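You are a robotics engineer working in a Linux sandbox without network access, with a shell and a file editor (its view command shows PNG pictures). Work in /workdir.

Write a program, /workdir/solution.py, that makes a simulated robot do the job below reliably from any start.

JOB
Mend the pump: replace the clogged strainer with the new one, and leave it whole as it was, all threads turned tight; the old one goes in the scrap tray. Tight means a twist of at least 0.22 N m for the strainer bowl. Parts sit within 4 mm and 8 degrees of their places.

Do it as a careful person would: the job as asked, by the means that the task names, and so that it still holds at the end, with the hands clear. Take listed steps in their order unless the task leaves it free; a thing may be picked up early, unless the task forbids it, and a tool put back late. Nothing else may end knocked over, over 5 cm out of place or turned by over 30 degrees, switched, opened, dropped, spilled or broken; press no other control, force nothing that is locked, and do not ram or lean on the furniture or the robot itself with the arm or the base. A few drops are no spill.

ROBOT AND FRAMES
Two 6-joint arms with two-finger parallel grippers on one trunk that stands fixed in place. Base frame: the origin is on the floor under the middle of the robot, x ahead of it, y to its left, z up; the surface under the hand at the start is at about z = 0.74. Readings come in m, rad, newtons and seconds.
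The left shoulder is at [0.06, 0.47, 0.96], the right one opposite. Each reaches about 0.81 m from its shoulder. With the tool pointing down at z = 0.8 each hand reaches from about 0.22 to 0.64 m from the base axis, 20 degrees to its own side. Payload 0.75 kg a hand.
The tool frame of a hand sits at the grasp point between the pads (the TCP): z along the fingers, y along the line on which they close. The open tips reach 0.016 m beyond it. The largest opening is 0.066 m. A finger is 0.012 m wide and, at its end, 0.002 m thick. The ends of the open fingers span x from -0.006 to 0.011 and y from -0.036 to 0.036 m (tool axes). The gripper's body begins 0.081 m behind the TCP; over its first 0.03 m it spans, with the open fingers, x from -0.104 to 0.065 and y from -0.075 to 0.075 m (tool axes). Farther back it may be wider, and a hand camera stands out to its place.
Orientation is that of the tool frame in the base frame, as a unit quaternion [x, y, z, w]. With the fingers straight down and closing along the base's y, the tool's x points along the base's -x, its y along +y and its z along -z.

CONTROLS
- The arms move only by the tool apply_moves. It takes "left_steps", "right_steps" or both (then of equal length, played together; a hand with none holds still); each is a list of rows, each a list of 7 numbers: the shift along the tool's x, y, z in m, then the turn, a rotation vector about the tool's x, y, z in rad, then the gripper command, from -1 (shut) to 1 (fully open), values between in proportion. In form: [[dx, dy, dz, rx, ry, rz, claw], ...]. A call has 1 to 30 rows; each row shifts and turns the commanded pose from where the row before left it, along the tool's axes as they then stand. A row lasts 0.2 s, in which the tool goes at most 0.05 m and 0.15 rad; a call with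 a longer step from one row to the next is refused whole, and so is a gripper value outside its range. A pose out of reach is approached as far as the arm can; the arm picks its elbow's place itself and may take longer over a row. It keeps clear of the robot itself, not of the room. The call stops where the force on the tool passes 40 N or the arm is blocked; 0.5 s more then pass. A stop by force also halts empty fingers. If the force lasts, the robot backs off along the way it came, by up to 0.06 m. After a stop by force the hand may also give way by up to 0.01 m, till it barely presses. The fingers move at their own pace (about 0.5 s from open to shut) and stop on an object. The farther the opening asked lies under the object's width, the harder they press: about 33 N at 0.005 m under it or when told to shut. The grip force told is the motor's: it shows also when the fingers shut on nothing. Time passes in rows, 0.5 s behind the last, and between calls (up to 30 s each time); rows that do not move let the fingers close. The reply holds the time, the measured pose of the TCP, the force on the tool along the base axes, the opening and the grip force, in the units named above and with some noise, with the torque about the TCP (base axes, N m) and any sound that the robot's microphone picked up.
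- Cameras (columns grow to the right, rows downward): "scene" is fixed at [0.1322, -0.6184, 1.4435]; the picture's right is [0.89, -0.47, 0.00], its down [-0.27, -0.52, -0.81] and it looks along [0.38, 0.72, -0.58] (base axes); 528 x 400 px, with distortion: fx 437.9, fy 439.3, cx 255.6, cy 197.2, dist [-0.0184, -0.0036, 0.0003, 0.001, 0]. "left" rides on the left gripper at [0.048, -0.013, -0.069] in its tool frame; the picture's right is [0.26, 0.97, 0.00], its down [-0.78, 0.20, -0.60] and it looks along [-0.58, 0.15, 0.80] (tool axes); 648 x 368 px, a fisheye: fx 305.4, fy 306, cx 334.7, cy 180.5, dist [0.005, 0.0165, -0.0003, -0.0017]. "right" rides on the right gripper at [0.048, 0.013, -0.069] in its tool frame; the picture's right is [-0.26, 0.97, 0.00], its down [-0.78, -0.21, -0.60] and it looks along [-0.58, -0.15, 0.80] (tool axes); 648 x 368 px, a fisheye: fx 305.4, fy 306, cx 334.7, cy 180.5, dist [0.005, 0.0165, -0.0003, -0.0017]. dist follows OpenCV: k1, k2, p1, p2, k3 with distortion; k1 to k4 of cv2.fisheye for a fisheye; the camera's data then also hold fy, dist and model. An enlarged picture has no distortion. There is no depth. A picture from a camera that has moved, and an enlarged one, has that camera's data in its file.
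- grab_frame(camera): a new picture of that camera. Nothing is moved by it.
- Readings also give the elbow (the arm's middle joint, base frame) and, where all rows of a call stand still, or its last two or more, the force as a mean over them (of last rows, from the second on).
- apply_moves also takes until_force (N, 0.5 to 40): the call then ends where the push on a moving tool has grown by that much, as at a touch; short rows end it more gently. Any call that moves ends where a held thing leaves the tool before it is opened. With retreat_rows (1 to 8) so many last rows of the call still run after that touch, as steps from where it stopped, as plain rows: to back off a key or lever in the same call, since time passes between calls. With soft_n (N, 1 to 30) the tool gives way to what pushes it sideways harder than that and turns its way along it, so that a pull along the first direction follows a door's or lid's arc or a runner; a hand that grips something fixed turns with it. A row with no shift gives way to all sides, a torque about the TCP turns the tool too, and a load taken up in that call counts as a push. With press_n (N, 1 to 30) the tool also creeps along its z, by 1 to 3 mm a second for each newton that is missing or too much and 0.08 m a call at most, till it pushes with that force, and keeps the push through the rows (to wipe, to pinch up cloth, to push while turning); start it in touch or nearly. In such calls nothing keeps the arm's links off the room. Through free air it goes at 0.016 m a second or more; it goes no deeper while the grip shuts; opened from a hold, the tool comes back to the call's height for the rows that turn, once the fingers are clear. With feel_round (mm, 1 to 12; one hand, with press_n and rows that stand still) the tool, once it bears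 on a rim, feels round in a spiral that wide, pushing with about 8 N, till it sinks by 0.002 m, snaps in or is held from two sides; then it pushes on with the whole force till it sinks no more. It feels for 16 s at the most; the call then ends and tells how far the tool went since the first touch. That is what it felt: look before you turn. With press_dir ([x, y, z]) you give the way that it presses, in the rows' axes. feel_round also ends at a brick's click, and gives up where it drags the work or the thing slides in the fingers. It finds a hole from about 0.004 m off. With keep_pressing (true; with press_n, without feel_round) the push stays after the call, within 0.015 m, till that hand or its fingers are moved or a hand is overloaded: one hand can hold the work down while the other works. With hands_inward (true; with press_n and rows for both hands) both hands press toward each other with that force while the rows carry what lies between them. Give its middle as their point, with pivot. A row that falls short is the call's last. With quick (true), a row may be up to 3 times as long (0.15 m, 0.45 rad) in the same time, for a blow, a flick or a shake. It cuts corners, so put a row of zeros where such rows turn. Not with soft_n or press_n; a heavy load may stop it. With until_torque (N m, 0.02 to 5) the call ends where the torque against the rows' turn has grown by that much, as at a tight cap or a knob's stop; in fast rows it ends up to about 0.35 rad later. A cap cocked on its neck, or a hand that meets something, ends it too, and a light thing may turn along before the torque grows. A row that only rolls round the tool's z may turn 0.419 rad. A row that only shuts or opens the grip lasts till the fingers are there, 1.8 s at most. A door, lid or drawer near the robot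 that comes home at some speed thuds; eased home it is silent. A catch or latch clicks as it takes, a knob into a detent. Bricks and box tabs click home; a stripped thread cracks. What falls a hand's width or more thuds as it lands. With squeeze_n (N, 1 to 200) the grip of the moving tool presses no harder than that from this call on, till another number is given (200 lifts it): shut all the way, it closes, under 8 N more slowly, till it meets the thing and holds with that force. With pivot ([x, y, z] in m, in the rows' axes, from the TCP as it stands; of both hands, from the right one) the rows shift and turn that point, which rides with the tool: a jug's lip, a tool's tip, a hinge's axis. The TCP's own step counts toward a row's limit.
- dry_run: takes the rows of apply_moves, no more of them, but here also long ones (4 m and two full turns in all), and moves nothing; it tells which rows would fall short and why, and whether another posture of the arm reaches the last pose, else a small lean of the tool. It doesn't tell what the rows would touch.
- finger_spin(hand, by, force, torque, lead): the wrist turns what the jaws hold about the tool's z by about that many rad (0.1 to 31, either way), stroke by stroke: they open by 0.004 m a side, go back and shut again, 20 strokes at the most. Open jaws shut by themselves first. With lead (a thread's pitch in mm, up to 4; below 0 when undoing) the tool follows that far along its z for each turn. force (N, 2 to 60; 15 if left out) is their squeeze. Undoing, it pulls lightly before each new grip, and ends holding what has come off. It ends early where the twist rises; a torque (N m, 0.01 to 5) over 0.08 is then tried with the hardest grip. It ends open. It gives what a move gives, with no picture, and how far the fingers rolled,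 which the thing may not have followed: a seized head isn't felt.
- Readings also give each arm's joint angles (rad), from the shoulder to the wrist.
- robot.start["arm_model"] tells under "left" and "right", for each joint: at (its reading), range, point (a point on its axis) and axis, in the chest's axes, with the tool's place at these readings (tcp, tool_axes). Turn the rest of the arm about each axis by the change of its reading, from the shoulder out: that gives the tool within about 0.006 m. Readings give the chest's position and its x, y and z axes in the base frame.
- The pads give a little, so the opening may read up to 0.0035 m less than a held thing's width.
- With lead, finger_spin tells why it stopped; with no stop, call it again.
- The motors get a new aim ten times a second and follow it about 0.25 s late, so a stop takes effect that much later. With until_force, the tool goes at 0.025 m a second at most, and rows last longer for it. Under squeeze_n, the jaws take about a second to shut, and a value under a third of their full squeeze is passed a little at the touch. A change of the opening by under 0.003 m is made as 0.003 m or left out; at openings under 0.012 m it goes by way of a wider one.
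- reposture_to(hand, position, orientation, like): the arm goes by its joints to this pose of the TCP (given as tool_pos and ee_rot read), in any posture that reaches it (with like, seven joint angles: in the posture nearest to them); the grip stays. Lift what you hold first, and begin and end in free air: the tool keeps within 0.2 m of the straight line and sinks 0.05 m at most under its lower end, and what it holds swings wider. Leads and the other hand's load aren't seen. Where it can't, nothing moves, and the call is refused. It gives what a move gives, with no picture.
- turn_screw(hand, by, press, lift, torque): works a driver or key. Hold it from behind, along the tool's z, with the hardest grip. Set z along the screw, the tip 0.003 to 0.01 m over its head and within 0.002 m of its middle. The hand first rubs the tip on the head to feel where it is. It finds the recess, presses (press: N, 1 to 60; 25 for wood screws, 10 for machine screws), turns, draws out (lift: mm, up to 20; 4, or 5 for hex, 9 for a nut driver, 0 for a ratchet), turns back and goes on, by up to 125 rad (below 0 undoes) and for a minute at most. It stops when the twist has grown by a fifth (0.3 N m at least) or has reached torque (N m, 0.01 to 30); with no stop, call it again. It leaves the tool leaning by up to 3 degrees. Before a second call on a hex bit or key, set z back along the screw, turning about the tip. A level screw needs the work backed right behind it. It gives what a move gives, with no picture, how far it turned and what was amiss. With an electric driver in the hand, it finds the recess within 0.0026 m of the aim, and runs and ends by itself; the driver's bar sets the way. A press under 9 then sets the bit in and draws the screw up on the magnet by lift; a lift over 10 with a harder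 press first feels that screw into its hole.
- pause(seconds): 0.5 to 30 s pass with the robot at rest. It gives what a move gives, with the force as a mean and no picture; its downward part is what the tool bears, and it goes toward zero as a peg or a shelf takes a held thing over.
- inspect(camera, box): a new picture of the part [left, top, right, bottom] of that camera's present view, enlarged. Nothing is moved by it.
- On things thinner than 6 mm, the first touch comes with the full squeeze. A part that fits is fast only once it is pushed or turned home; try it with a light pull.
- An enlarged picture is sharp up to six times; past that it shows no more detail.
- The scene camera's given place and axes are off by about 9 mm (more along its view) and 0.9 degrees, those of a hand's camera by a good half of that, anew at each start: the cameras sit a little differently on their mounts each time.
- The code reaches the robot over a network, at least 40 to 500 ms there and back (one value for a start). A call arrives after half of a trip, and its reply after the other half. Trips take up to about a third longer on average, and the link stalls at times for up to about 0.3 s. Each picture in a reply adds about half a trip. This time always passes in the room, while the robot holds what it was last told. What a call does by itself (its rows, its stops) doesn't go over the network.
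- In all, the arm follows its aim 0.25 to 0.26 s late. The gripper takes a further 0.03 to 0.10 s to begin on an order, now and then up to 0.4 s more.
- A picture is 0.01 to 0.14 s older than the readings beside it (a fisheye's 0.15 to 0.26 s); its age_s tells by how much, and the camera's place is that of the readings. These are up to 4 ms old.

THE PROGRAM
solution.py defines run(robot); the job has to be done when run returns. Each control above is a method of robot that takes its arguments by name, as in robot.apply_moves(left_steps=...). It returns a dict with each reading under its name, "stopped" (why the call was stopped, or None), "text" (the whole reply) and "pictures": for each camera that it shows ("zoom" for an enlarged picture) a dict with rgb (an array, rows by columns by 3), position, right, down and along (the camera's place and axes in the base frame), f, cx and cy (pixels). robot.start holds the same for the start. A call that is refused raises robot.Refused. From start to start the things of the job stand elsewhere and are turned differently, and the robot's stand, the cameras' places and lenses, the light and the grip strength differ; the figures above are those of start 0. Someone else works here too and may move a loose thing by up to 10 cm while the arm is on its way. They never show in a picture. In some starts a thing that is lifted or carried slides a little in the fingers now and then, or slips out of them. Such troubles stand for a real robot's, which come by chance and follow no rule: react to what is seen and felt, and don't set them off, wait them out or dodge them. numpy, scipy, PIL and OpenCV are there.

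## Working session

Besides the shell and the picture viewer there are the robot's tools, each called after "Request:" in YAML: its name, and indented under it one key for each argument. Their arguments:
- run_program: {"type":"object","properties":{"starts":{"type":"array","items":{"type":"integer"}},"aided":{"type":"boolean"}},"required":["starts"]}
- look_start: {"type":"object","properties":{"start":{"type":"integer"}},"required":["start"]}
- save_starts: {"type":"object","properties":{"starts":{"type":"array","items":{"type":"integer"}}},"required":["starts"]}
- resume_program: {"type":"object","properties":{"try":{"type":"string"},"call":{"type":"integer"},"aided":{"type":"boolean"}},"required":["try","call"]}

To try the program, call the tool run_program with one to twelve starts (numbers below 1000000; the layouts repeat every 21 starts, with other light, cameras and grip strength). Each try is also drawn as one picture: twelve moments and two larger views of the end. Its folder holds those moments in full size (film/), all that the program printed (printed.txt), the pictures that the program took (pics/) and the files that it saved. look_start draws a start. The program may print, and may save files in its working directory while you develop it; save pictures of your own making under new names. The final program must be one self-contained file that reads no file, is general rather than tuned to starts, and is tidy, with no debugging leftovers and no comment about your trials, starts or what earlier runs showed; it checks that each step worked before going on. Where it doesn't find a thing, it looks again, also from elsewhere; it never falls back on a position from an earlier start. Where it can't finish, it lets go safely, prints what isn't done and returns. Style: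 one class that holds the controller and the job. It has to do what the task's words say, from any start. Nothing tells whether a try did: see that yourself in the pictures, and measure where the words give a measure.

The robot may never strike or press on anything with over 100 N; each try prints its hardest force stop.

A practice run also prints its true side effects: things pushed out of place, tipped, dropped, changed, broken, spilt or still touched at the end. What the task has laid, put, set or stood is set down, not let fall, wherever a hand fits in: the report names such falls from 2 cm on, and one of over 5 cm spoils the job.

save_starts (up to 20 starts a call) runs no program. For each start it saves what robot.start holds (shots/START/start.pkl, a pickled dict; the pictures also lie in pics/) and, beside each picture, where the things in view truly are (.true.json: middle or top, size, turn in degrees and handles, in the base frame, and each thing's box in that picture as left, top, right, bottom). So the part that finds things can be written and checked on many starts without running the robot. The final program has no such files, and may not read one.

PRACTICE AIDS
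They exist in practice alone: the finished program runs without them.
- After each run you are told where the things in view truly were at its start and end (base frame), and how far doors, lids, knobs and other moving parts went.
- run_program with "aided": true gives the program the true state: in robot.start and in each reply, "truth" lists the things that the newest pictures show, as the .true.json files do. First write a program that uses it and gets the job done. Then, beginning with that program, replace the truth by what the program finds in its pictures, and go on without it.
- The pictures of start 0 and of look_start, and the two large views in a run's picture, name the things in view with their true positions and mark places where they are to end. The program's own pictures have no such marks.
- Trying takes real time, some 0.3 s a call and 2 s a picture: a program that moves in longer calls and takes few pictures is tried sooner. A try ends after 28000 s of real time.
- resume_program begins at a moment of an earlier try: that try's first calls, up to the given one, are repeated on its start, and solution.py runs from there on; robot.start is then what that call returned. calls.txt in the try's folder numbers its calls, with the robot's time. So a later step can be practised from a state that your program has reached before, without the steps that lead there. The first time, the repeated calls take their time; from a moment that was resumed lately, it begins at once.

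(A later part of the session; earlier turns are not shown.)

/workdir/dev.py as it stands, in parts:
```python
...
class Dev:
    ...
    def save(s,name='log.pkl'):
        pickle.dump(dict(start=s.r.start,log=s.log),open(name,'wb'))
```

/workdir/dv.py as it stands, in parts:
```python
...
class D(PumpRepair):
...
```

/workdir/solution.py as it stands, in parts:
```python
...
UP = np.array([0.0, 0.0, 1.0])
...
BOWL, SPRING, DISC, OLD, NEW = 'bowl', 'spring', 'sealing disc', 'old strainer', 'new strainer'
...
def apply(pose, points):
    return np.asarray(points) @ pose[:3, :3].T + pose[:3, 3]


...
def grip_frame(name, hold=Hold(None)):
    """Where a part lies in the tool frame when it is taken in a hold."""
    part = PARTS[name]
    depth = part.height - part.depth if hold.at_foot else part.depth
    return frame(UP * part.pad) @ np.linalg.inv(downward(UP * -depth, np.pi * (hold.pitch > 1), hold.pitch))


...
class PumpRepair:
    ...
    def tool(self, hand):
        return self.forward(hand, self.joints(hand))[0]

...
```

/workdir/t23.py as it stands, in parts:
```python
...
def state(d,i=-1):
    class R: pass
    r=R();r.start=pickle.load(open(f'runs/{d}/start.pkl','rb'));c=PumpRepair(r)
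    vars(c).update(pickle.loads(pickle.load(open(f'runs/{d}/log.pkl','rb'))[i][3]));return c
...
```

Request:
run_program:
  starts: [20,79,80,81,82,84,85,86,87,88,89,90]
  aided: false

```text
start 20: the program ran to its end; ended at 1662 s after 578 calls; force stops 0; side effects: none; picture: runs/068_start20/film.png
truly, at the start (base frame, m): new strainer middle [0.568, 0.015, 0.775], turned 18.0 degrees; sealing disc middle [0.47, 0.15, 0.885], turned -90.0 degrees; strainer bowl middle [0.47, 0.15, 0.86], turned -90.0 degrees; clogged strainer middle [0.47, 0.15, 0.844], turned -90.0 degrees; scrap top [0.395, -0.211, 0.744], turned -65.0 degrees; scrap tray middle [0.395, -0.211, 0.755], turned -65.0 degrees; paint feed pump middle [0.547, 0.265, 0.835], turned -90.0 degrees
truly, at the end (base frame, m): new strainer middle [0.47, 0.151, 0.844], turned 80.0 degrees; sealing disc middle [0.47, 0.15, 0.885], turned -82.0 degrees; strainer bowl middle [0.47, 0.15, 0.86], turned -29.0 degrees; clogged strainer middle [0.394, -0.209, 0.779], turned 8.0 degrees; scrap top [0.395, -0.211, 0.744], turned -65.0 degrees
Setback: the old strainer slipped out of the fingers.
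The bowl is tight with 0.43 N m and stands -0.1 mm over its seat.
The pump is mended and the old strainer is in the scrap tray.

start 79: the program ran to its end; ended at 1344 s after 483 calls; force stops 0; side effects: none; picture: runs/068_start79/film.png
truly, at the start (base frame, m): new strainer middle [0.54, 0.097, 0.775], turned -144.0 degrees; sealing disc middle [0.42, 0.2, 0.885], turned -90.0 degrees; strainer bowl middle [0.42, 0.2, 0.86], turned -90.0 degrees; clogged strainer middle [0.42, 0.2, 0.844], turned -90.0 degrees; scrap top [0.338, -0.158, 0.744], turned -111.0 degrees; scrap tray middle [0.338, -0.158, 0.755], turned -111.0 degrees; paint feed pump middle [0.497, 0.315, 0.835], turned -90.0 degrees
truly, at the end (base frame, m): new strainer middle [0.421, 0.201, 0.844], turned 123.0 degrees; sealing disc middle [0.42, 0.2, 0.885], turned -88.0 degrees; strainer bowl middle [0.42, 0.2, 0.86], turned -22.0 degrees; clogged strainer middle [0.338, -0.152, 0.779], turned -120.0 degrees; scrap top [0.338, -0.158, 0.744], turned -111.0 degrees; paint feed pump middle [0.497, 0.315, 0.835], turned -90.0 degrees
The bowl is tight with 0.44 N m and stands -0.5 mm over its seat.
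The pump is mended and the old strainer is in the scrap tray.

start 80: the program ran to its end; ended at 1486 s after 624 calls; force stops 0; side effects: none; picture: runs/068_start80/film.png
truly, at the start (base frame, m): new strainer middle [0.477, 0.028, 0.775], turned 127.0 degrees; sealing disc middle [0.438, 0.156, 0.885], turned -45.0 degrees; strainer bowl middle [0.438, 0.156, 0.86], turned -45.0 degrees; clogged strainer middle [0.438, 0.156, 0.844], turned -45.0 degrees; scrap top [0.625, -0.144, 0.744], turned -75.0 degrees; paint feed pump middle [0.412, 0.291, 0.835], turned -45.0 degrees
truly, at the end (base frame, m): new strainer middle [0.439, 0.155, 0.844], turned 128.0 degrees; sealing disc middle [0.439, 0.155, 0.885], turned -45.0 degrees; strainer bowl middle [0.438, 0.156, 0.86], turned 8.0 degrees; clogged strainer middle [0.622, -0.16, 0.779], turned -75.0 degrees; scrap top [0.625, -0.144, 0.744], turned -75.0 degrees; paint feed pump middle [0.412, 0.291, 0.835], turned -45.0 degrees
Setback: the old strainer could not be passed on.
Setback: the new strainer could not be passed on.
The bowl is tight with 0.44 N m and stands -1.2 mm over its seat.
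The pump is mended and the old strainer is in the scrap tray.

start 81: the program ran to its end; ended at 1253 s after 487 calls; force stops 0; side effects: none; picture: runs/068_start81/film.png
truly, at the start (base frame, m): new strainer middle [0.495, 0.013, 0.775], turned 131.0 degrees; sealing disc middle [0.47, 0.15, 0.885], turned -90.0 degrees; strainer bowl middle [0.47, 0.15, 0.86], turned -90.0 degrees; clogged strainer middle [0.47, 0.15, 0.844], turned -90.0 degrees; scrap top [0.522, -0.173, 0.744], turned -85.0 degrees; paint feed pump middle [0.547, 0.265, 0.835], turned -90.0 degrees; scrap tray middle [0.522, -0.173, 0.755], turned -85.0 degrees
truly, at the end (base frame, m): new strainer middle [0.469, 0.15, 0.844], turned 154.0 degrees; sealing disc middle [0.469, 0.15, 0.885], turned -86.0 degrees; strainer bowl middle [0.47, 0.15, 0.86], turned -40.0 degrees; clogged strainer middle [0.516, -0.159, 0.779], turned -139.0 degrees; scrap top [0.522, -0.173, 0.744], turned -85.0 degrees
The bowl is tight with 0.44 N m and stands -0.3 mm over its seat.
The pump is mended and the old strainer is in the scrap tray.

start 82: the program ran to its end; ended at 1242 s after 501 calls; force stops 0; side effects: none; picture: runs/068_start82/film.png
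truly, at the start (base frame, m): new strainer middle [0.332, 0.069, 0.775], turned 169.0 degrees; sealing disc middle [0.42, 0.1, 0.885], turned -90.0 degrees; strainer bowl middle [0.42, 0.1, 0.86], turned -90.0 degrees; clogged strainer middle [0.42, 0.1, 0.844], turned -90.0 degrees; scrap top [0.498, -0.266, 0.744], turned -87.0 degrees; paint feed pump middle [0.497, 0.215, 0.835], turned -90.0 degrees
truly, at the end (base frame, m): new strainer middle [0.421, 0.1, 0.844], turned 154.0 degrees; sealing disc middle [0.42, 0.1, 0.885], turned -90.0 degrees; strainer bowl middle [0.42, 0.1, 0.86], turned -23.0 degrees; clogged strainer middle [0.498, -0.28, 0.779], turned -145.0 degrees; scrap top [0.498, -0.266, 0.744], turned -87.0 degrees
Setback: the spring is not where it should be.
The bowl is tight with 0.44 N m and stands 0.5 mm over its seat.
The pump is mended and the old strainer is in the scrap tray.

start 84: the program ran to its end; ended at 1395 s after 511 calls; force stops 0; side effects: none; picture: runs/068_start84/film.png
truly, at the start (base frame, m): new strainer middle [0.527, -0.08, 0.783], turned -52.0 degrees; sealing disc middle [0.47, 0.15, 0.885], turned -90.0 degrees; strainer bowl middle [0.47, 0.15, 0.86], turned -90.0 degrees; clogged strainer middle [0.47, 0.15, 0.844], turned -90.0 degrees; scrap top [0.48, -0.222, 0.744], turned -99.0 degrees; scrap tray middle [0.48, -0.222, 0.755], turned -99.0 degrees
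truly, at the end (base frame, m): new strainer middle [0.471, 0.15, 0.844], turned -20.0 degrees; sealing disc middle [0.47, 0.15, 0.885], turned 59.0 degrees; strainer bowl middle [0.47, 0.15, 0.86], turned -120.0 degrees; clogged strainer middle [0.479, -0.224, 0.779], turned -138.0 degrees; scrap top [0.48, -0.222, 0.744], turned -99.0 degrees
The bowl is tight with 0.42 N m and stands 0.9 mm over its seat.
The pump is mended and the old strainer is in the scrap tray.

start 85: the program ran to its end; ended at 1130 s after 462 calls; force stops 0; side effects: none; picture: runs/068_start85/film.png
truly, at the start (base frame, m): new strainer middle [0.355, -0.013, 0.775], turned -108.0 degrees; sealing disc middle [0.42, 0.2, 0.885], turned -90.0 degrees; strainer bowl middle [0.42, 0.2, 0.86], turned -90.0 degrees; clogged strainer middle [0.42, 0.2, 0.844], turned -90.0 degrees; scrap top [0.369, -0.157, 0.744], turned -69.0 degrees; scrap tray middle [0.369, -0.157, 0.755], turned -69.0 degrees; paint feed pump middle [0.497, 0.315, 0.835], turned -90.0 degrees
truly, at the end (base frame, m): new strainer middle [0.419, 0.199, 0.844], turned -84.0 degrees; strainer bowl middle [0.42, 0.2, 0.86], turned -20.0 degrees; clogged strainer middle [0.365, -0.152, 0.779], turned -122.0 degrees; scrap top [0.369, -0.157, 0.744], turned -69.0 degrees; paint feed pump middle [0.497, 0.315, 0.835], turned -90.0 degrees
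The bowl is tight with 0.44 N m and stands 0.2 mm over its seat.
The pump is mended and the old strainer is in the scrap tray.

start 86: the program ran to its end; ended at 1409 s after 506 calls; force stops 0; side effects: none; picture: runs/068_start86/film.png
truly, at the start (base frame, m): new strainer middle [0.315, 0.12, 0.775], turned -172.0 degrees; sealing disc middle [0.47, 0.15, 0.885], turned -90.0 degrees; strainer bowl middle [0.47, 0.15, 0.86], turned -90.0 degrees; clogged strainer middle [0.47, 0.15, 0.844], turned -90.0 degrees; scrap top [0.411, -0.146, 0.744], turned -57.0 degrees; paint feed pump middle [0.547, 0.265, 0.835], turned -90.0 degrees; scrap tray middle [0.411, -0.146, 0.755], turned -57.0 degrees
truly, at the end (base frame, m): new strainer middle [0.47, 0.151, 0.844], turned -164.0 degrees; sealing disc middle [0.47, 0.15, 0.885], turned -86.0 degrees; strainer bowl middle [0.47, 0.15, 0.86], turned -18.0 degrees; clogged strainer middle [0.41, -0.142, 0.779], turned -127.0 degrees; scrap top [0.411, -0.146, 0.744], turned -57.0 degrees
Setback: the spring is not where it should be.
The bowl is tight with 0.44 N m and stands -0.2 mm over its seat.
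The pump is mended and the old strainer is in the scrap tray.

start 87: the program ran to its end; ended at 1238 s after 497 calls; force stops 0; side effects: none; picture: runs/068_start87/film.png
truly, at the start (base frame, m): new strainer middle [0.422, -0.003, 0.775], turned 84.0 degrees; sealing disc middle [0.42, 0.1, 0.885], turned -90.0 degrees; strainer bowl middle [0.42, 0.1, 0.86], turned -90.0 degrees; clogged strainer middle [0.42, 0.1, 0.844], turned -90.0 degrees; scrap top [0.463, -0.26, 0.744], turned -114.0 degrees; paint feed pump middle [0.497, 0.215, 0.835], turned -90.0 degrees; scrap tray middle [0.463, -0.26, 0.755], turned -114.0 degrees
truly, at the end (base frame, m): new strainer middle [0.42, 0.1, 0.844], turned 61.0 degrees; sealing disc middle [0.42, 0.1, 0.885], turned -88.0 degrees; strainer bowl middle [0.42, 0.1, 0.86], turned -24.0 degrees; clogged strainer middle [0.458, -0.264, 0.779], turned -136.0 degrees; scrap top [0.463, -0.26, 0.744], turned -114.0 degrees
The bowl is tight with 0.44 N m and stands -0.4 mm over its seat.
The pump is mended and the old strainer is in the scrap tray.

start 88: the program ran to its end; ended at 1252 s after 470 calls; force stops 0; side effects: none; picture: runs/068_start88/film.png
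truly, at the start (base frame, m): new strainer middle [0.289, -0.045, 0.775], turned 31.0 degrees; sealing disc middle [0.42, 0.1, 0.885], turned -90.0 degrees; strainer bowl middle [0.42, 0.1, 0.86], turned -90.0 degrees; clogged strainer middle [0.42, 0.1, 0.844], turned -90.0 degrees; scrap top [0.5, -0.256, 0.744], turned -89.0 degrees; paint feed pump middle [0.497, 0.215, 0.835], turned -90.0 degrees; scrap tray middle [0.5, -0.256, 0.755], turned -89.0 degrees; pump leaflet middle [0.689, -0.165, 0.873], turned -90.0 degrees
truly, at the end (base frame, m): new strainer middle [0.419, 0.1, 0.844], turned 57.0 degrees; sealing disc middle [0.42, 0.1, 0.885], turned -89.0 degrees; strainer bowl middle [0.42, 0.1, 0.86], turned -27.0 degrees; clogged strainer middle [0.5, -0.263, 0.779], turned -82.0 degrees; scrap top [0.5, -0.256, 0.744], turned -89.0 degrees
The bowl is tight with 0.49 N m and stands 0.1 mm over its seat.
The pump is mended and the old strainer is in the scrap tray.

start 89: the program ran to its end; ended at 1079 s after 443 calls; force stops 0; side effects: none; picture: runs/068_start89/film.png
truly, at the start (base frame, m): new strainer middle [0.422, 0.062, 0.775], turned -151.0 degrees; sealing disc middle [0.42, 0.2, 0.885], turned -90.0 degrees; spring middle [0.42, 0.2, 0.903], turned -90.0 degrees; strainer bowl middle [0.42, 0.2, 0.86], turned -90.0 degrees; clogged strainer middle [0.42, 0.2, 0.844], turned -90.0 degrees; scrap top [0.397, -0.146, 0.744], turned -100.0 degrees; paint feed pump middle [0.497, 0.315, 0.835], turned -90.0 degrees; scrap tray middle [0.397, -0.146, 0.755], turned -100.0 degrees
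truly, at the end (base frame, m): new strainer middle [0.42, 0.2, 0.844], turned -139.0 degrees; sealing disc middle [0.42, 0.2, 0.885], turned -88.0 degrees; spring middle [0.42, 0.2, 0.903], turned -87.0 degrees; strainer bowl middle [0.42, 0.2, 0.86], turned -27.0 degrees; clogged strainer middle [0.395, -0.151, 0.779], turned -142.0 degrees; scrap top [0.397, -0.146, 0.744], turned -100.0 degrees; paint feed pump middle [0.497, 0.315, 0.835], turned -90.0 degrees
The bowl is tight with 0.47 N m and stands -0.2 mm over its seat.
The pump is mended and the old strainer is in the scrap tray.

start 90: the program ran to its end; ended at 1304 s after 489 calls; force stops 0; side effects: none; picture: runs/068_start90/film.png
truly, at the start (base frame, m): new strainer middle [0.487, -0.075, 0.775], turned -166.0 degrees; sealing disc middle [0.37, 0.15, 0.885], turned -90.0 degrees; spring middle [0.37, 0.15, 0.903], turned -90.0 degrees; strainer bowl middle [0.37, 0.15, 0.86], turned -90.0 degrees; clogged strainer middle [0.37, 0.15, 0.844], turned -90.0 degrees; scrap top [0.451, -0.207, 0.744], turned -71.0 degrees; paint feed pump middle [0.447, 0.265, 0.835], turned -90.0 degrees; scrap tray middle [0.451, -0.207, 0.755], turned -71.0 degrees; pump leaflet middle [0.639, -0.115, 0.873], turned -90.0 degrees
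truly, at the end (base frame, m): new strainer middle [0.371, 0.15, 0.844], turned 31.0 degrees; sealing disc middle [0.37, 0.149, 0.885], turned 60.0 degrees; spring middle [0.371, 0.149, 0.903], turned 59.0 degrees; strainer bowl middle [0.37, 0.15, 0.86], turned -123.0 degrees; clogged strainer middle [0.452, -0.216, 0.779], turned -133.0 degrees; scrap top [0.451, -0.207, 0.744], turned -71.0 degrees; paint feed pump middle [0.447, 0.265, 0.835], turned -90.0 degrees
The bowl is tight with 0.45 N m and stands 0.3 mm over its seat.
The pump is mended and the old strainer is in the scrap tray.
```

View /workdir/runs/068_start20/film.png

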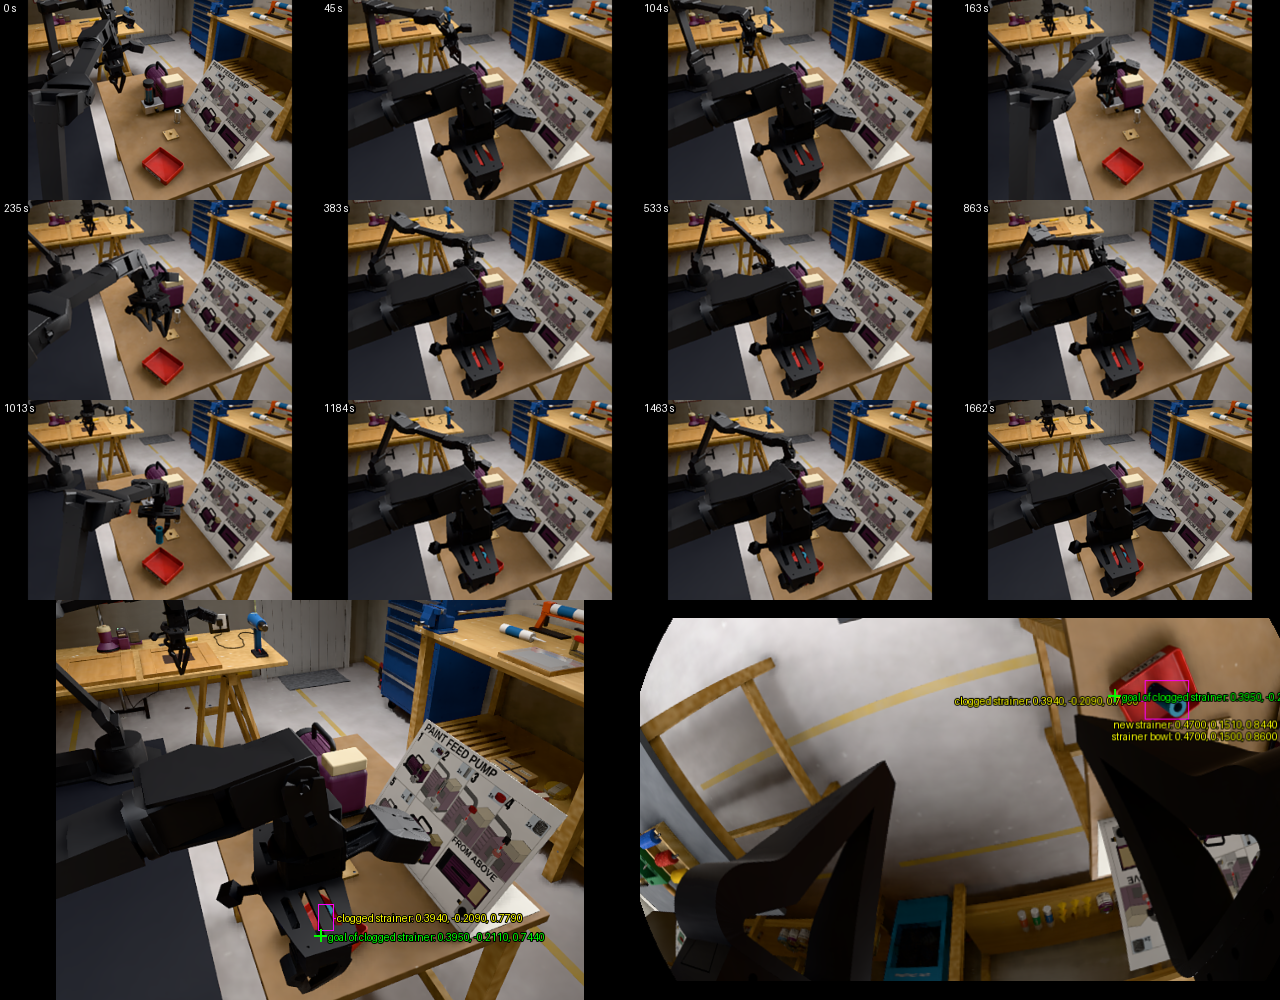

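```bash
cd /workdir; for s in 20 82 86 80; do echo == $s; ls runs/068_start$s; ls runs/068_start$s/pics | grep -c png; cat runs/068_start$s/printed.txt; done; ls runs/068_start82/pics | grep png | tr '\n' ' '; ls runs/068_start82/film; cat mont.py
```

```text
== 20
calls.txt
film
film.png
pics
printed.txt
solution.py
96
Setback: the old strainer slipped out of the fingers.
The bowl is tight with 0.43 N m and stands -0.1 mm over its seat.
The pump is mended and the old strainer is in the scrap tray.
== 82
calls.txt
film
film.png
pics
printed.txt
solution.py
86
Setback: the spring is not where it should be.
The bowl is tight with 0.44 N m and stands 0.5 mm over its seat.
The pump is mended and the old strainer is in the scrap tray.
== 86
calls.txt
film
film.png
pics
printed.txt
solution.py
83
Setback: the spring is not where it should be.
The bowl is tight with 0.44 N m and stands -0.2 mm over its seat.
The pump is mended and the old strainer is in the scrap tray.
== 80
calls.txt
film
film.png
pics
printed.txt
solution.py
110
Setback: the old strainer could not be passed on.
Setback: the new strainer could not be passed on.
The bowl is tight with 0.44 N m and stands -1.2 mm over its seat.
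The pump is mended and the old strainer is in the scrap tray.
000_left.png 000_right.png 000_scene.png 011_zoom.png 015_zoom.png 019_zoom.png 024_zoom.png 028_zoom.png 032_zoom.png 037_zoom.png 042_zoom.png 046_zoom.png 051_zoom.png 055_zoom.png 059_zoom.png 068_zoom.png 071_zoom.png 075_zoom.png 080_zoom.png 084_zoom.png 087_zoom.png 092_zoom.png 097_zoom.png 101_zoom.png 105_zoom.png 109_zoom.png 112_zoom.png 121_zoom.png 186_zoom.png 188_zoom.png 194_zoom.png 197_zoom.png 203_zoom.png 206_zoom.png 209_zoom.png 213_zoom.png 216_zoom.png 219_zoom.png 223_zoom.png 226_zoom.png 229_zoom.png 233_zoom.png 237_zoom.png 241_zoom.png 250_zoom.png 252_zoom.png 258_zoom.png 264_zoom.png 274_zoom.png 276_zoom.png 284_zoom.png 292_zoom.png 295_zoom.png 302_zoom.png 304_zoom.png 310_zoom.png 317_zoom.png 320_zoom.png 328_zoom.png 342_zoom.png 346_zoom.png 351_zoom.png 355_zoom.png 364_zoom.png 373_zoom.png 377_zoom.png 381_zoom.png 385_zoom.png 395_zoom.png 397_zoom.png 403_zoom.png 408_zoom.png 413_zoom.png 423_zoom.png 430_zoom.png 434_zoom.png 439_zoom.png 442_zoom.png 449_zoom.png 464_zoom.png 472_zoom.png 475_zoom.png 539_zoom.png 547_zoom.png 550_zoom.png 553_zoom.png 00_0s.png
01_39s.png
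02_90s.png
03_126s.png
04_184s.png
05_287s.png
06_397s.png
07_567s.png
08_786s.png
09_921s.png
10_1085s.png
11_1242s.png
import sys,glob
from PIL import Image, ImageDraw
def mont(files,out='/workdir/pics/a.png',cols=3,scale=1.0):
    ims=[Image.open(f).convert('RGB') for f in files]
    if scale!=1: ims=[i.resize((int(i.width*scale),int(i.height*scale)),Image.LANCZOS) for i in ims]
    w=max(i.width for i in ims);h=max(i.height for i in ims)
    cols=min(cols,len(ims))
    W=Image.new('RGB',(w*cols,h*((len(ims)+cols-1)//cols)))
    for k,i in enumerate(ims):
        ImageDraw.Draw(i).text((3,3),files[k].split('/')[-1],fill=(0,255,0))
        W.paste(i,(w*(k%cols),h*(k//cols)))
    W.save(out)
if __name__=='__main__':
    cols=int(sys.argv[1]); scale=float(sys.argv[2]); mont(sys.argv[3:],cols=cols,scale=scale)
```

```bash
cd /workdir && cat > t50.py <<'E'
import sys,glob,json,re
import numpy as np
from PIL import Image,ImageDraw
rows=[]
for d in sys.argv[1:]:
    fs=sorted(glob.glob(f'runs/{d}/pics/*_zoom.png'),key=lambda f:int(f.split('/')[-1].split('_')[0]))
    n=[int(f.split('/')[-1].split('_')[0]) for f in fs]
    i=max(k for k in range(len(n)-1) if n[k+1]-n[k]>35)   # last picture before the bowl is screwed down
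    rows.append((d,fs[i-8:i-3]+[fs[i+1],fs[-1]]))
S=180;W=Image.new('RGB',(S*7,S*len(rows)))
for r,(d,fs) in enumerate(rows):
    for k,f in enumerate(fs):
        im=Image.open(f).convert('RGB').resize((S,S),Image.LANCZOS);ImageDraw.Draw(im).text((2,2),d[4:]+' '+f.split('/')[-1][:3],fill=(0,255,0));W.paste(im,(k*S,r*S))
W.save('pics/a.png')
E
python3 t50.py 068_start{20,79,80,81,82,84} && cp pics/a.png pics/b.png && python3 t50.py 068_start{85,86,87,88,89,90}
```

```text
(no output)
```

View /workdir/pics/b.png

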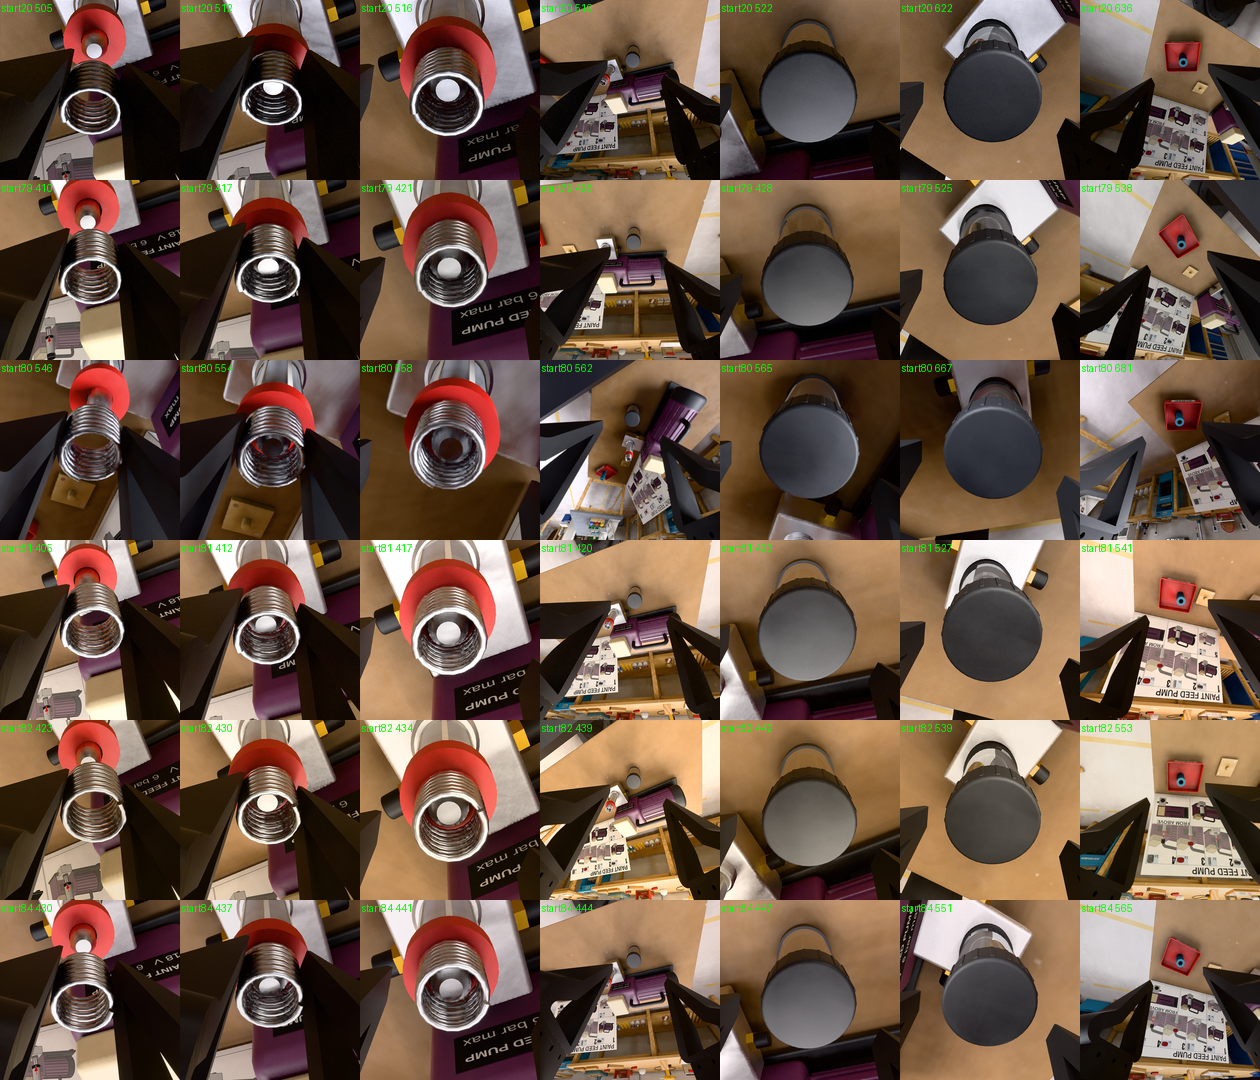

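View /workdir/pics/a.png

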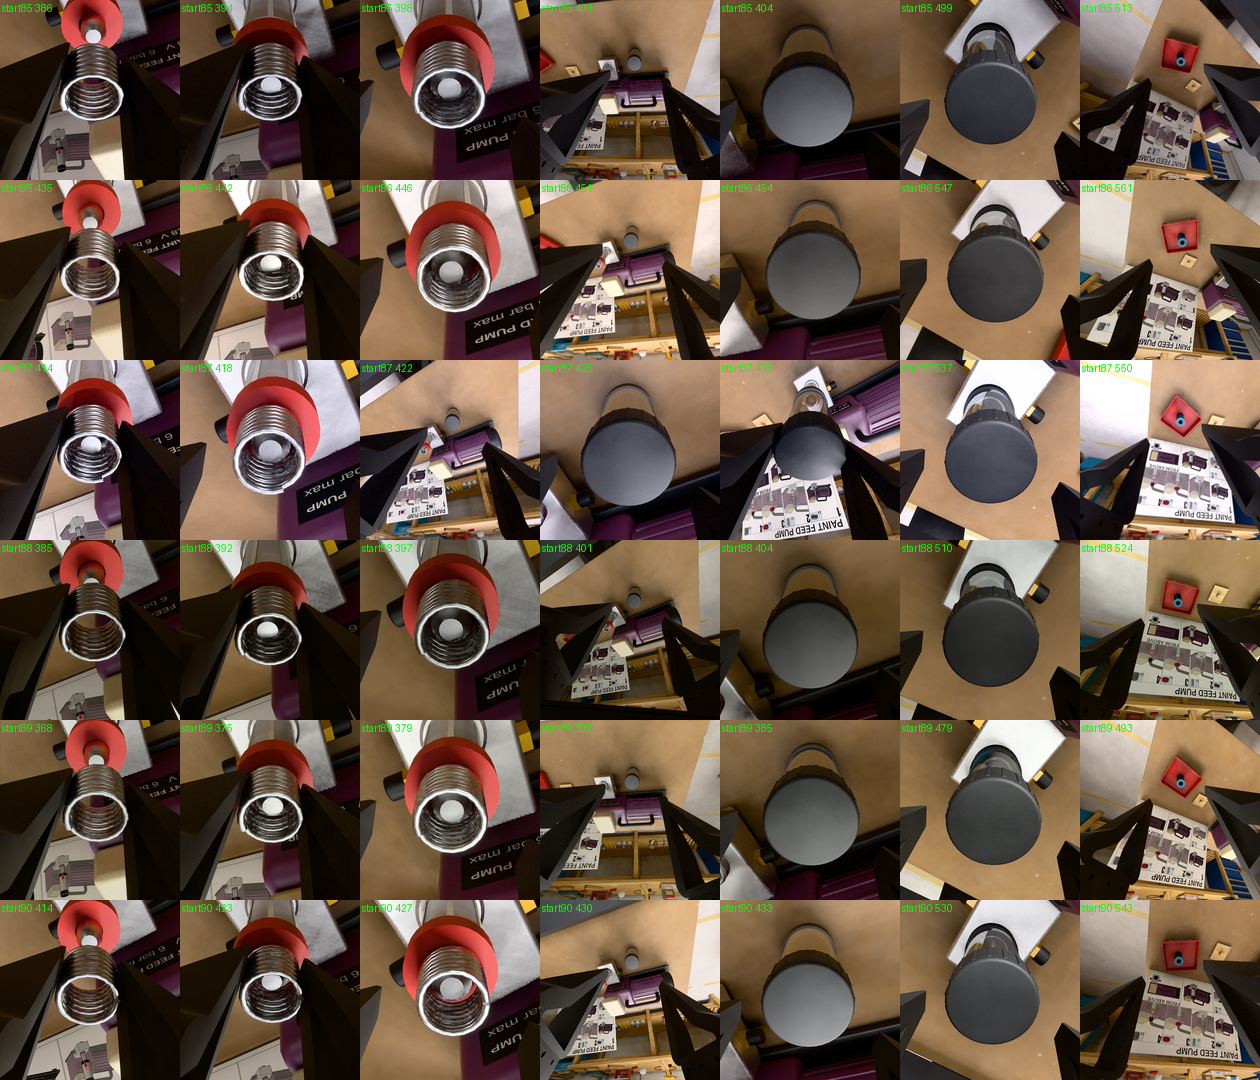

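```bash
cd /workdir && python3 mont.py 8 0.24 $(ls runs/068_start82/pics/*_zoom.png | awk -F/ '{n=$NF+0; if(n>=194&&n<=241||n>=397&&n<=413) print}') && cp pics/a.png pics/b.png && python3 mont.py 8 0.24 $(ls runs/068_start86/pics/*_zoom.png | sed -n '29,44p;60,75p') && cp pics/a.png pics/c.png && python3 mont.py 8 0.24 $(ls runs/068_start20/pics/*_zoom.png | sed -n '38,69p')
```

```text
(no output)
```

View /workdir/pics/b.png

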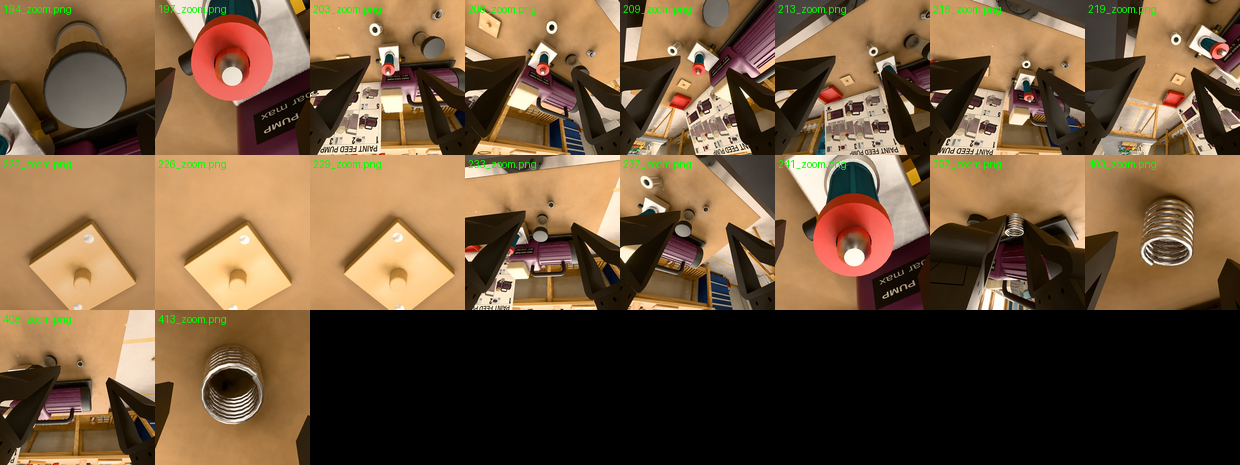

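View /workdir/pics/c.png

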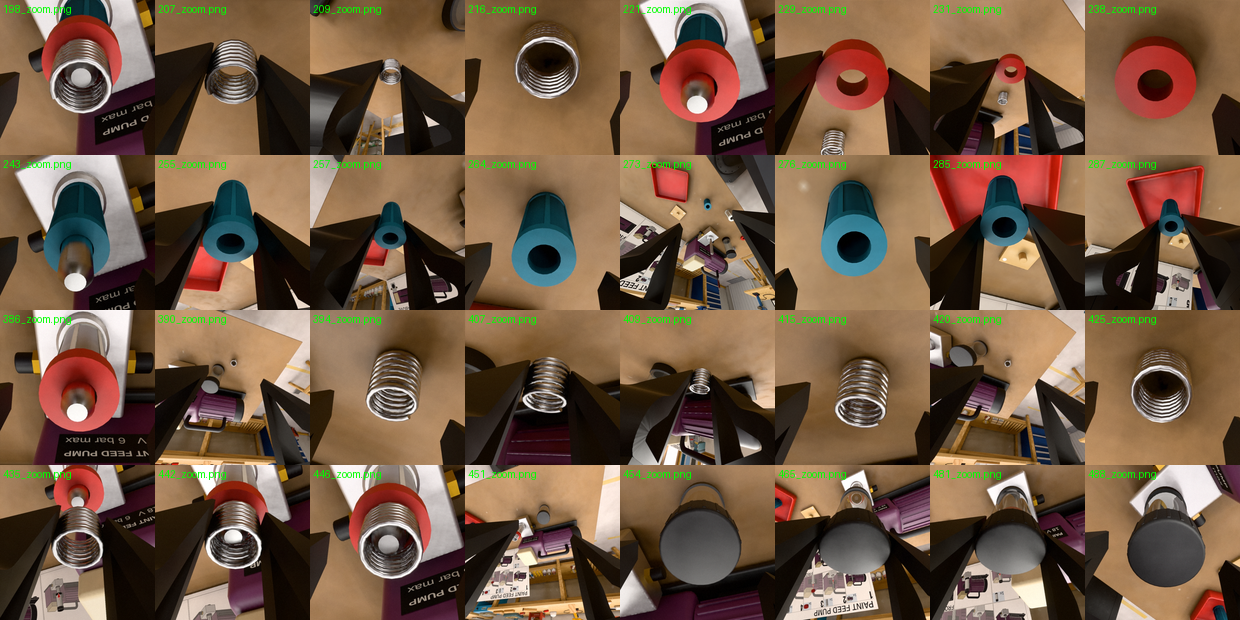

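View /workdir/pics/a.png

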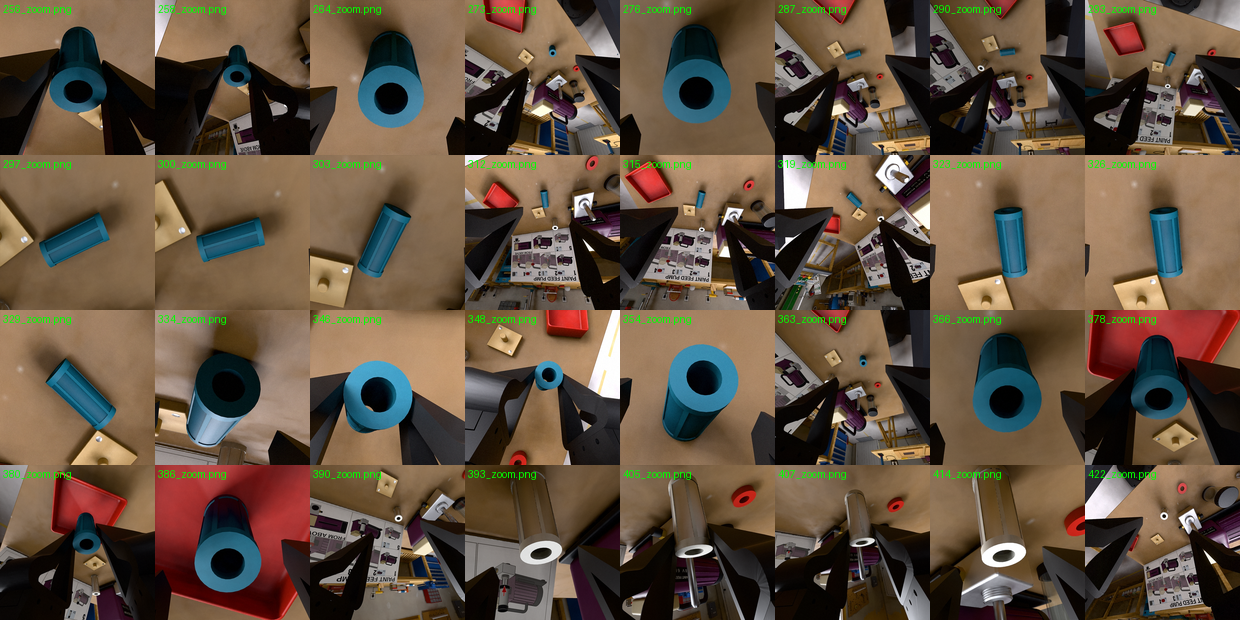

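```bash
cd /workdir && python3 mont.py 3 0.62 runs/068_start82/pics/{121,186,188,194,197,233}_zoom.png && cp pics/a.png pics/b.png && ls runs/068_start86/pics/*_zoom.png | sed 's/.*\///;s/_zoom.png//' | tr '\n' ' ' && python3 mont.py 8 0.24 $(ls runs/068_start86/pics/*_zoom.png | sed -n '25,28p;45,60p')
```

```text
011 015 019 024 028 032 038 044 048 053 057 061 070 073 077 082 086 089 094 099 103 107 111 114 122 185 187 194 198 207 209 216 221 229 231 238 243 255 257 264 273 276 285 287 294 300 303 315 330 334 338 342 351 359 363 368 372 378 381 386 390 394 407 409 415 420 425 435 442 446 451 454 465 481 488 491 547 555 558 561 
```

View /workdir/pics/b.png

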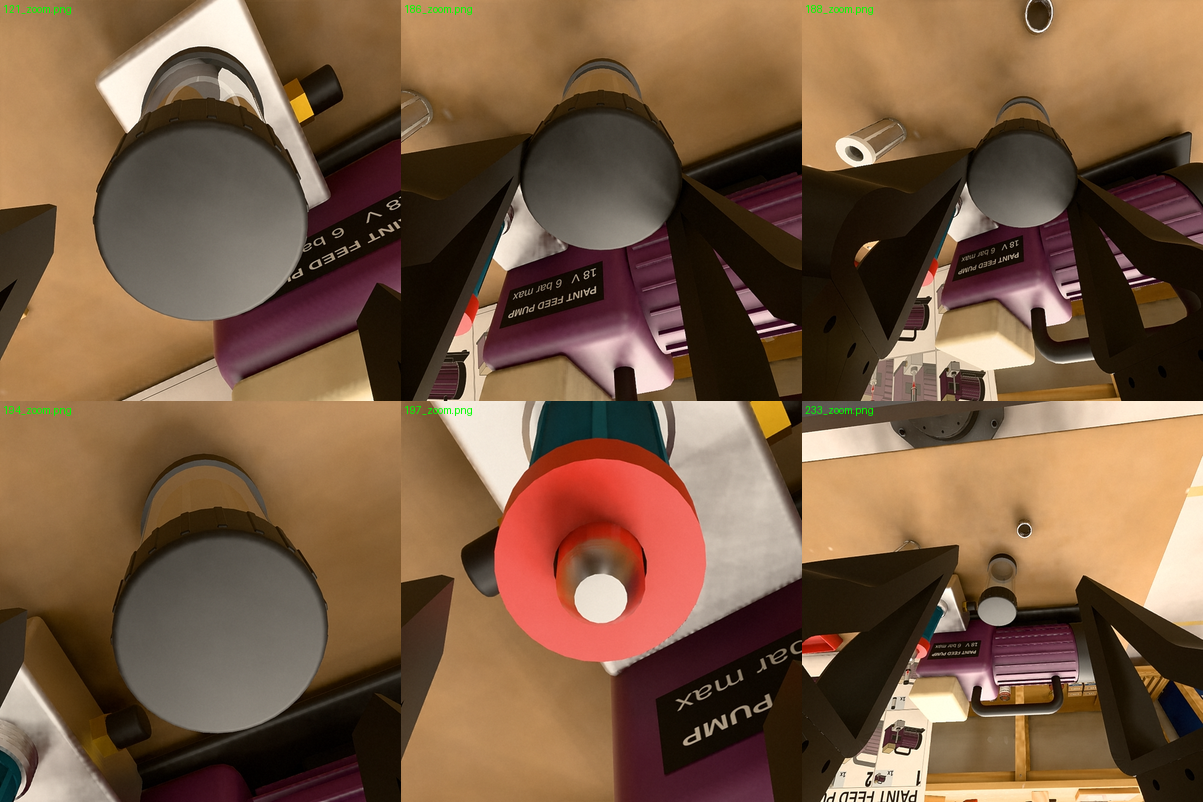

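View /workdir/pics/a.png

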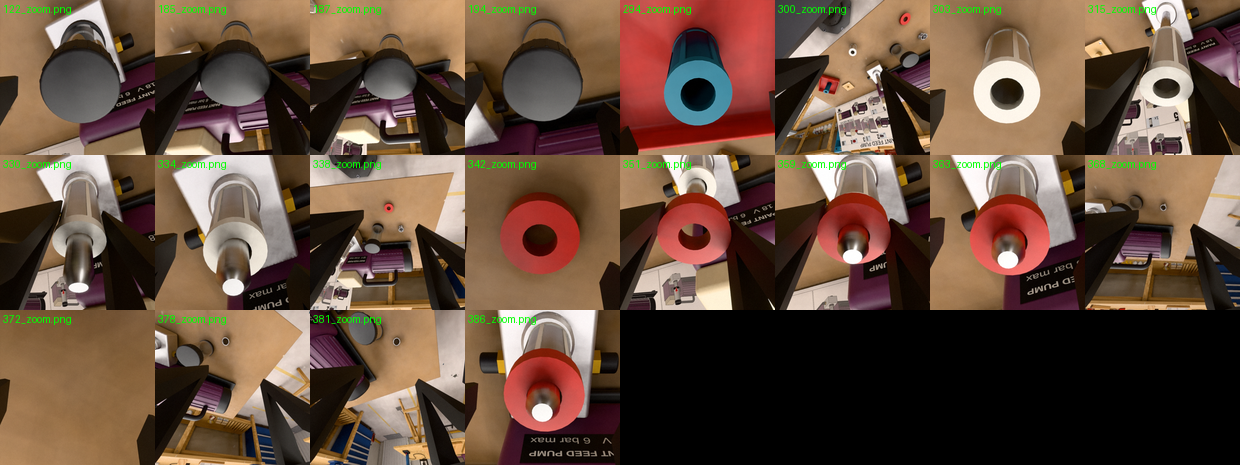

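```bash
cd /workdir && grep -n "inspect" runs/068_start82/calls.txt | sed -n '23,29p'; sed -n 148,166p runs/068_start82/calls.txt; python3 mont.py 4 0.47 $(ls runs/068_start82/pics/*_zoom.png | sed -n '1,12p')
```

```text
85:85 210.2 s inspect
88:88 216.8 s inspect
95:95 257.0 s inspect
151:151 421.9 s inspect
153:153 423.9 s inspect
159:159 432.5 s inspect
162:162 440.2 s inspect
148 417.3 s apply_moves
149 420.7 s apply_moves
150 421.8 s pause
151 421.9 s inspect
152 423.8 s pause
153 423.9 s inspect
154 425.8 s apply_moves
155 427.7 s apply_moves
156 428.7 s apply_moves
157 431.3 s apply_moves
158 432.4 s pause
159 432.5 s inspect
160 439.1 s apply_moves
161 440.1 s pause
162 440.2 s inspect
163 441.1 s apply_moves
164 443.3 s apply_moves
165 448.3 s apply_moves
166 449.4 s pause
```

View /workdir/pics/a.png

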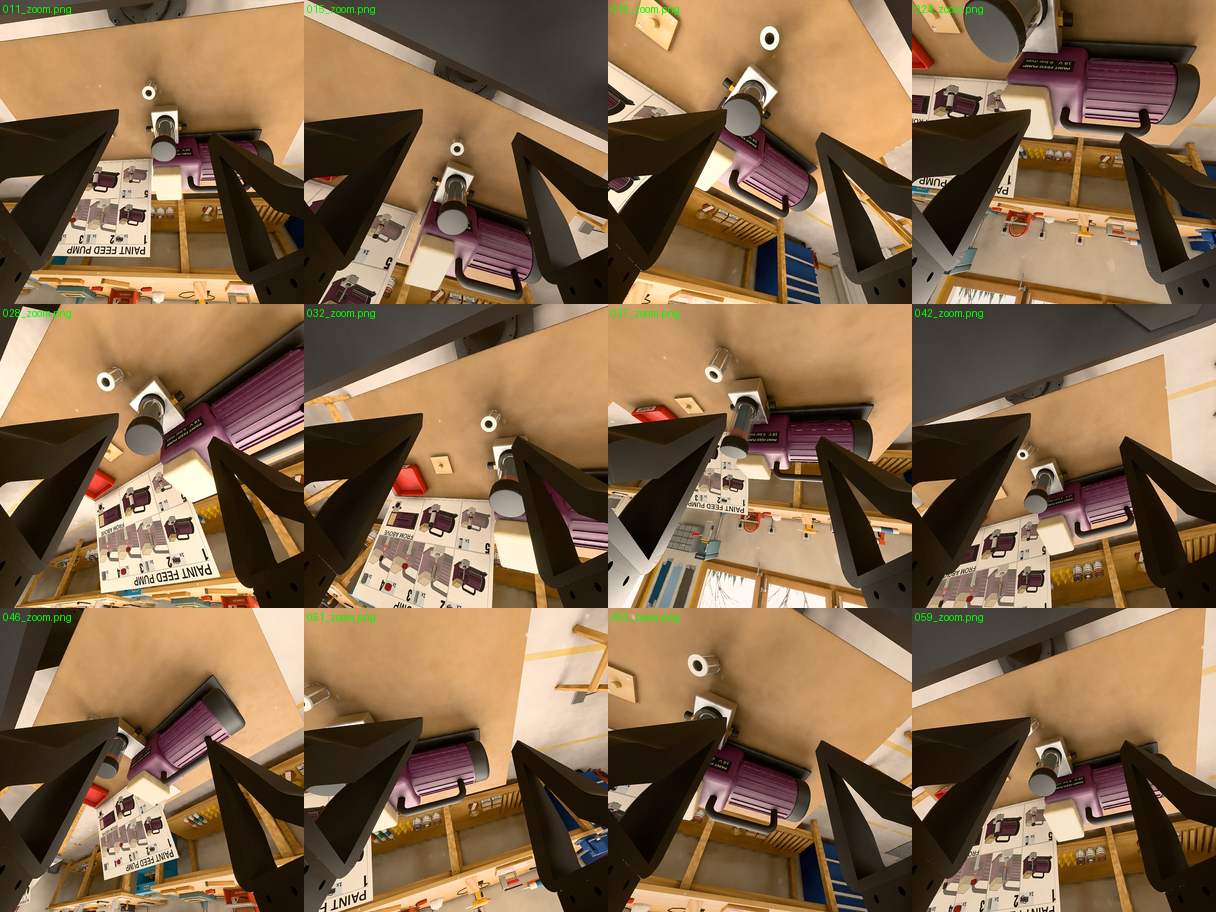

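```bash
cd /workdir && cat > dev_s.py <<'E'
import sys,contextlib
sys.path.insert(0,'/workdir')
from dv import *
class X(D):
    def send(c,hand,commands,**o):
        r=D.send(c,hand,commands,**o)
        if c.pump is not None and c.robot.n>138:
            T=c.tool(hand);p=T@(c.held.grip if c.held else grip_frame(BOWL));f=apply(np.linalg.inv(c.pump),apply(p,UP*-0.129))*1e3
            print(f'  S {c.robot.n} rows {len(commands)} foot {f.round(1)} lean {np.degrees(p[:2,2]).round(1)} F {c.state[hand+"_contact_force"]} op {c.state[hand+"_opening"]}')
        return r
def run(robot):
    with open('log.txt','w') as out, contextlib.redirect_stdout(out):
        c=X(robot);c.todo=c.todo[:4];c.run()
    print(''.join(l[:170] for l in open('log.txt') if l.startswith(('  S ','  !!','Setb','    fit')))[-3000:])
E
cp dev_s.py solution.py
```

```text
(no output)
```

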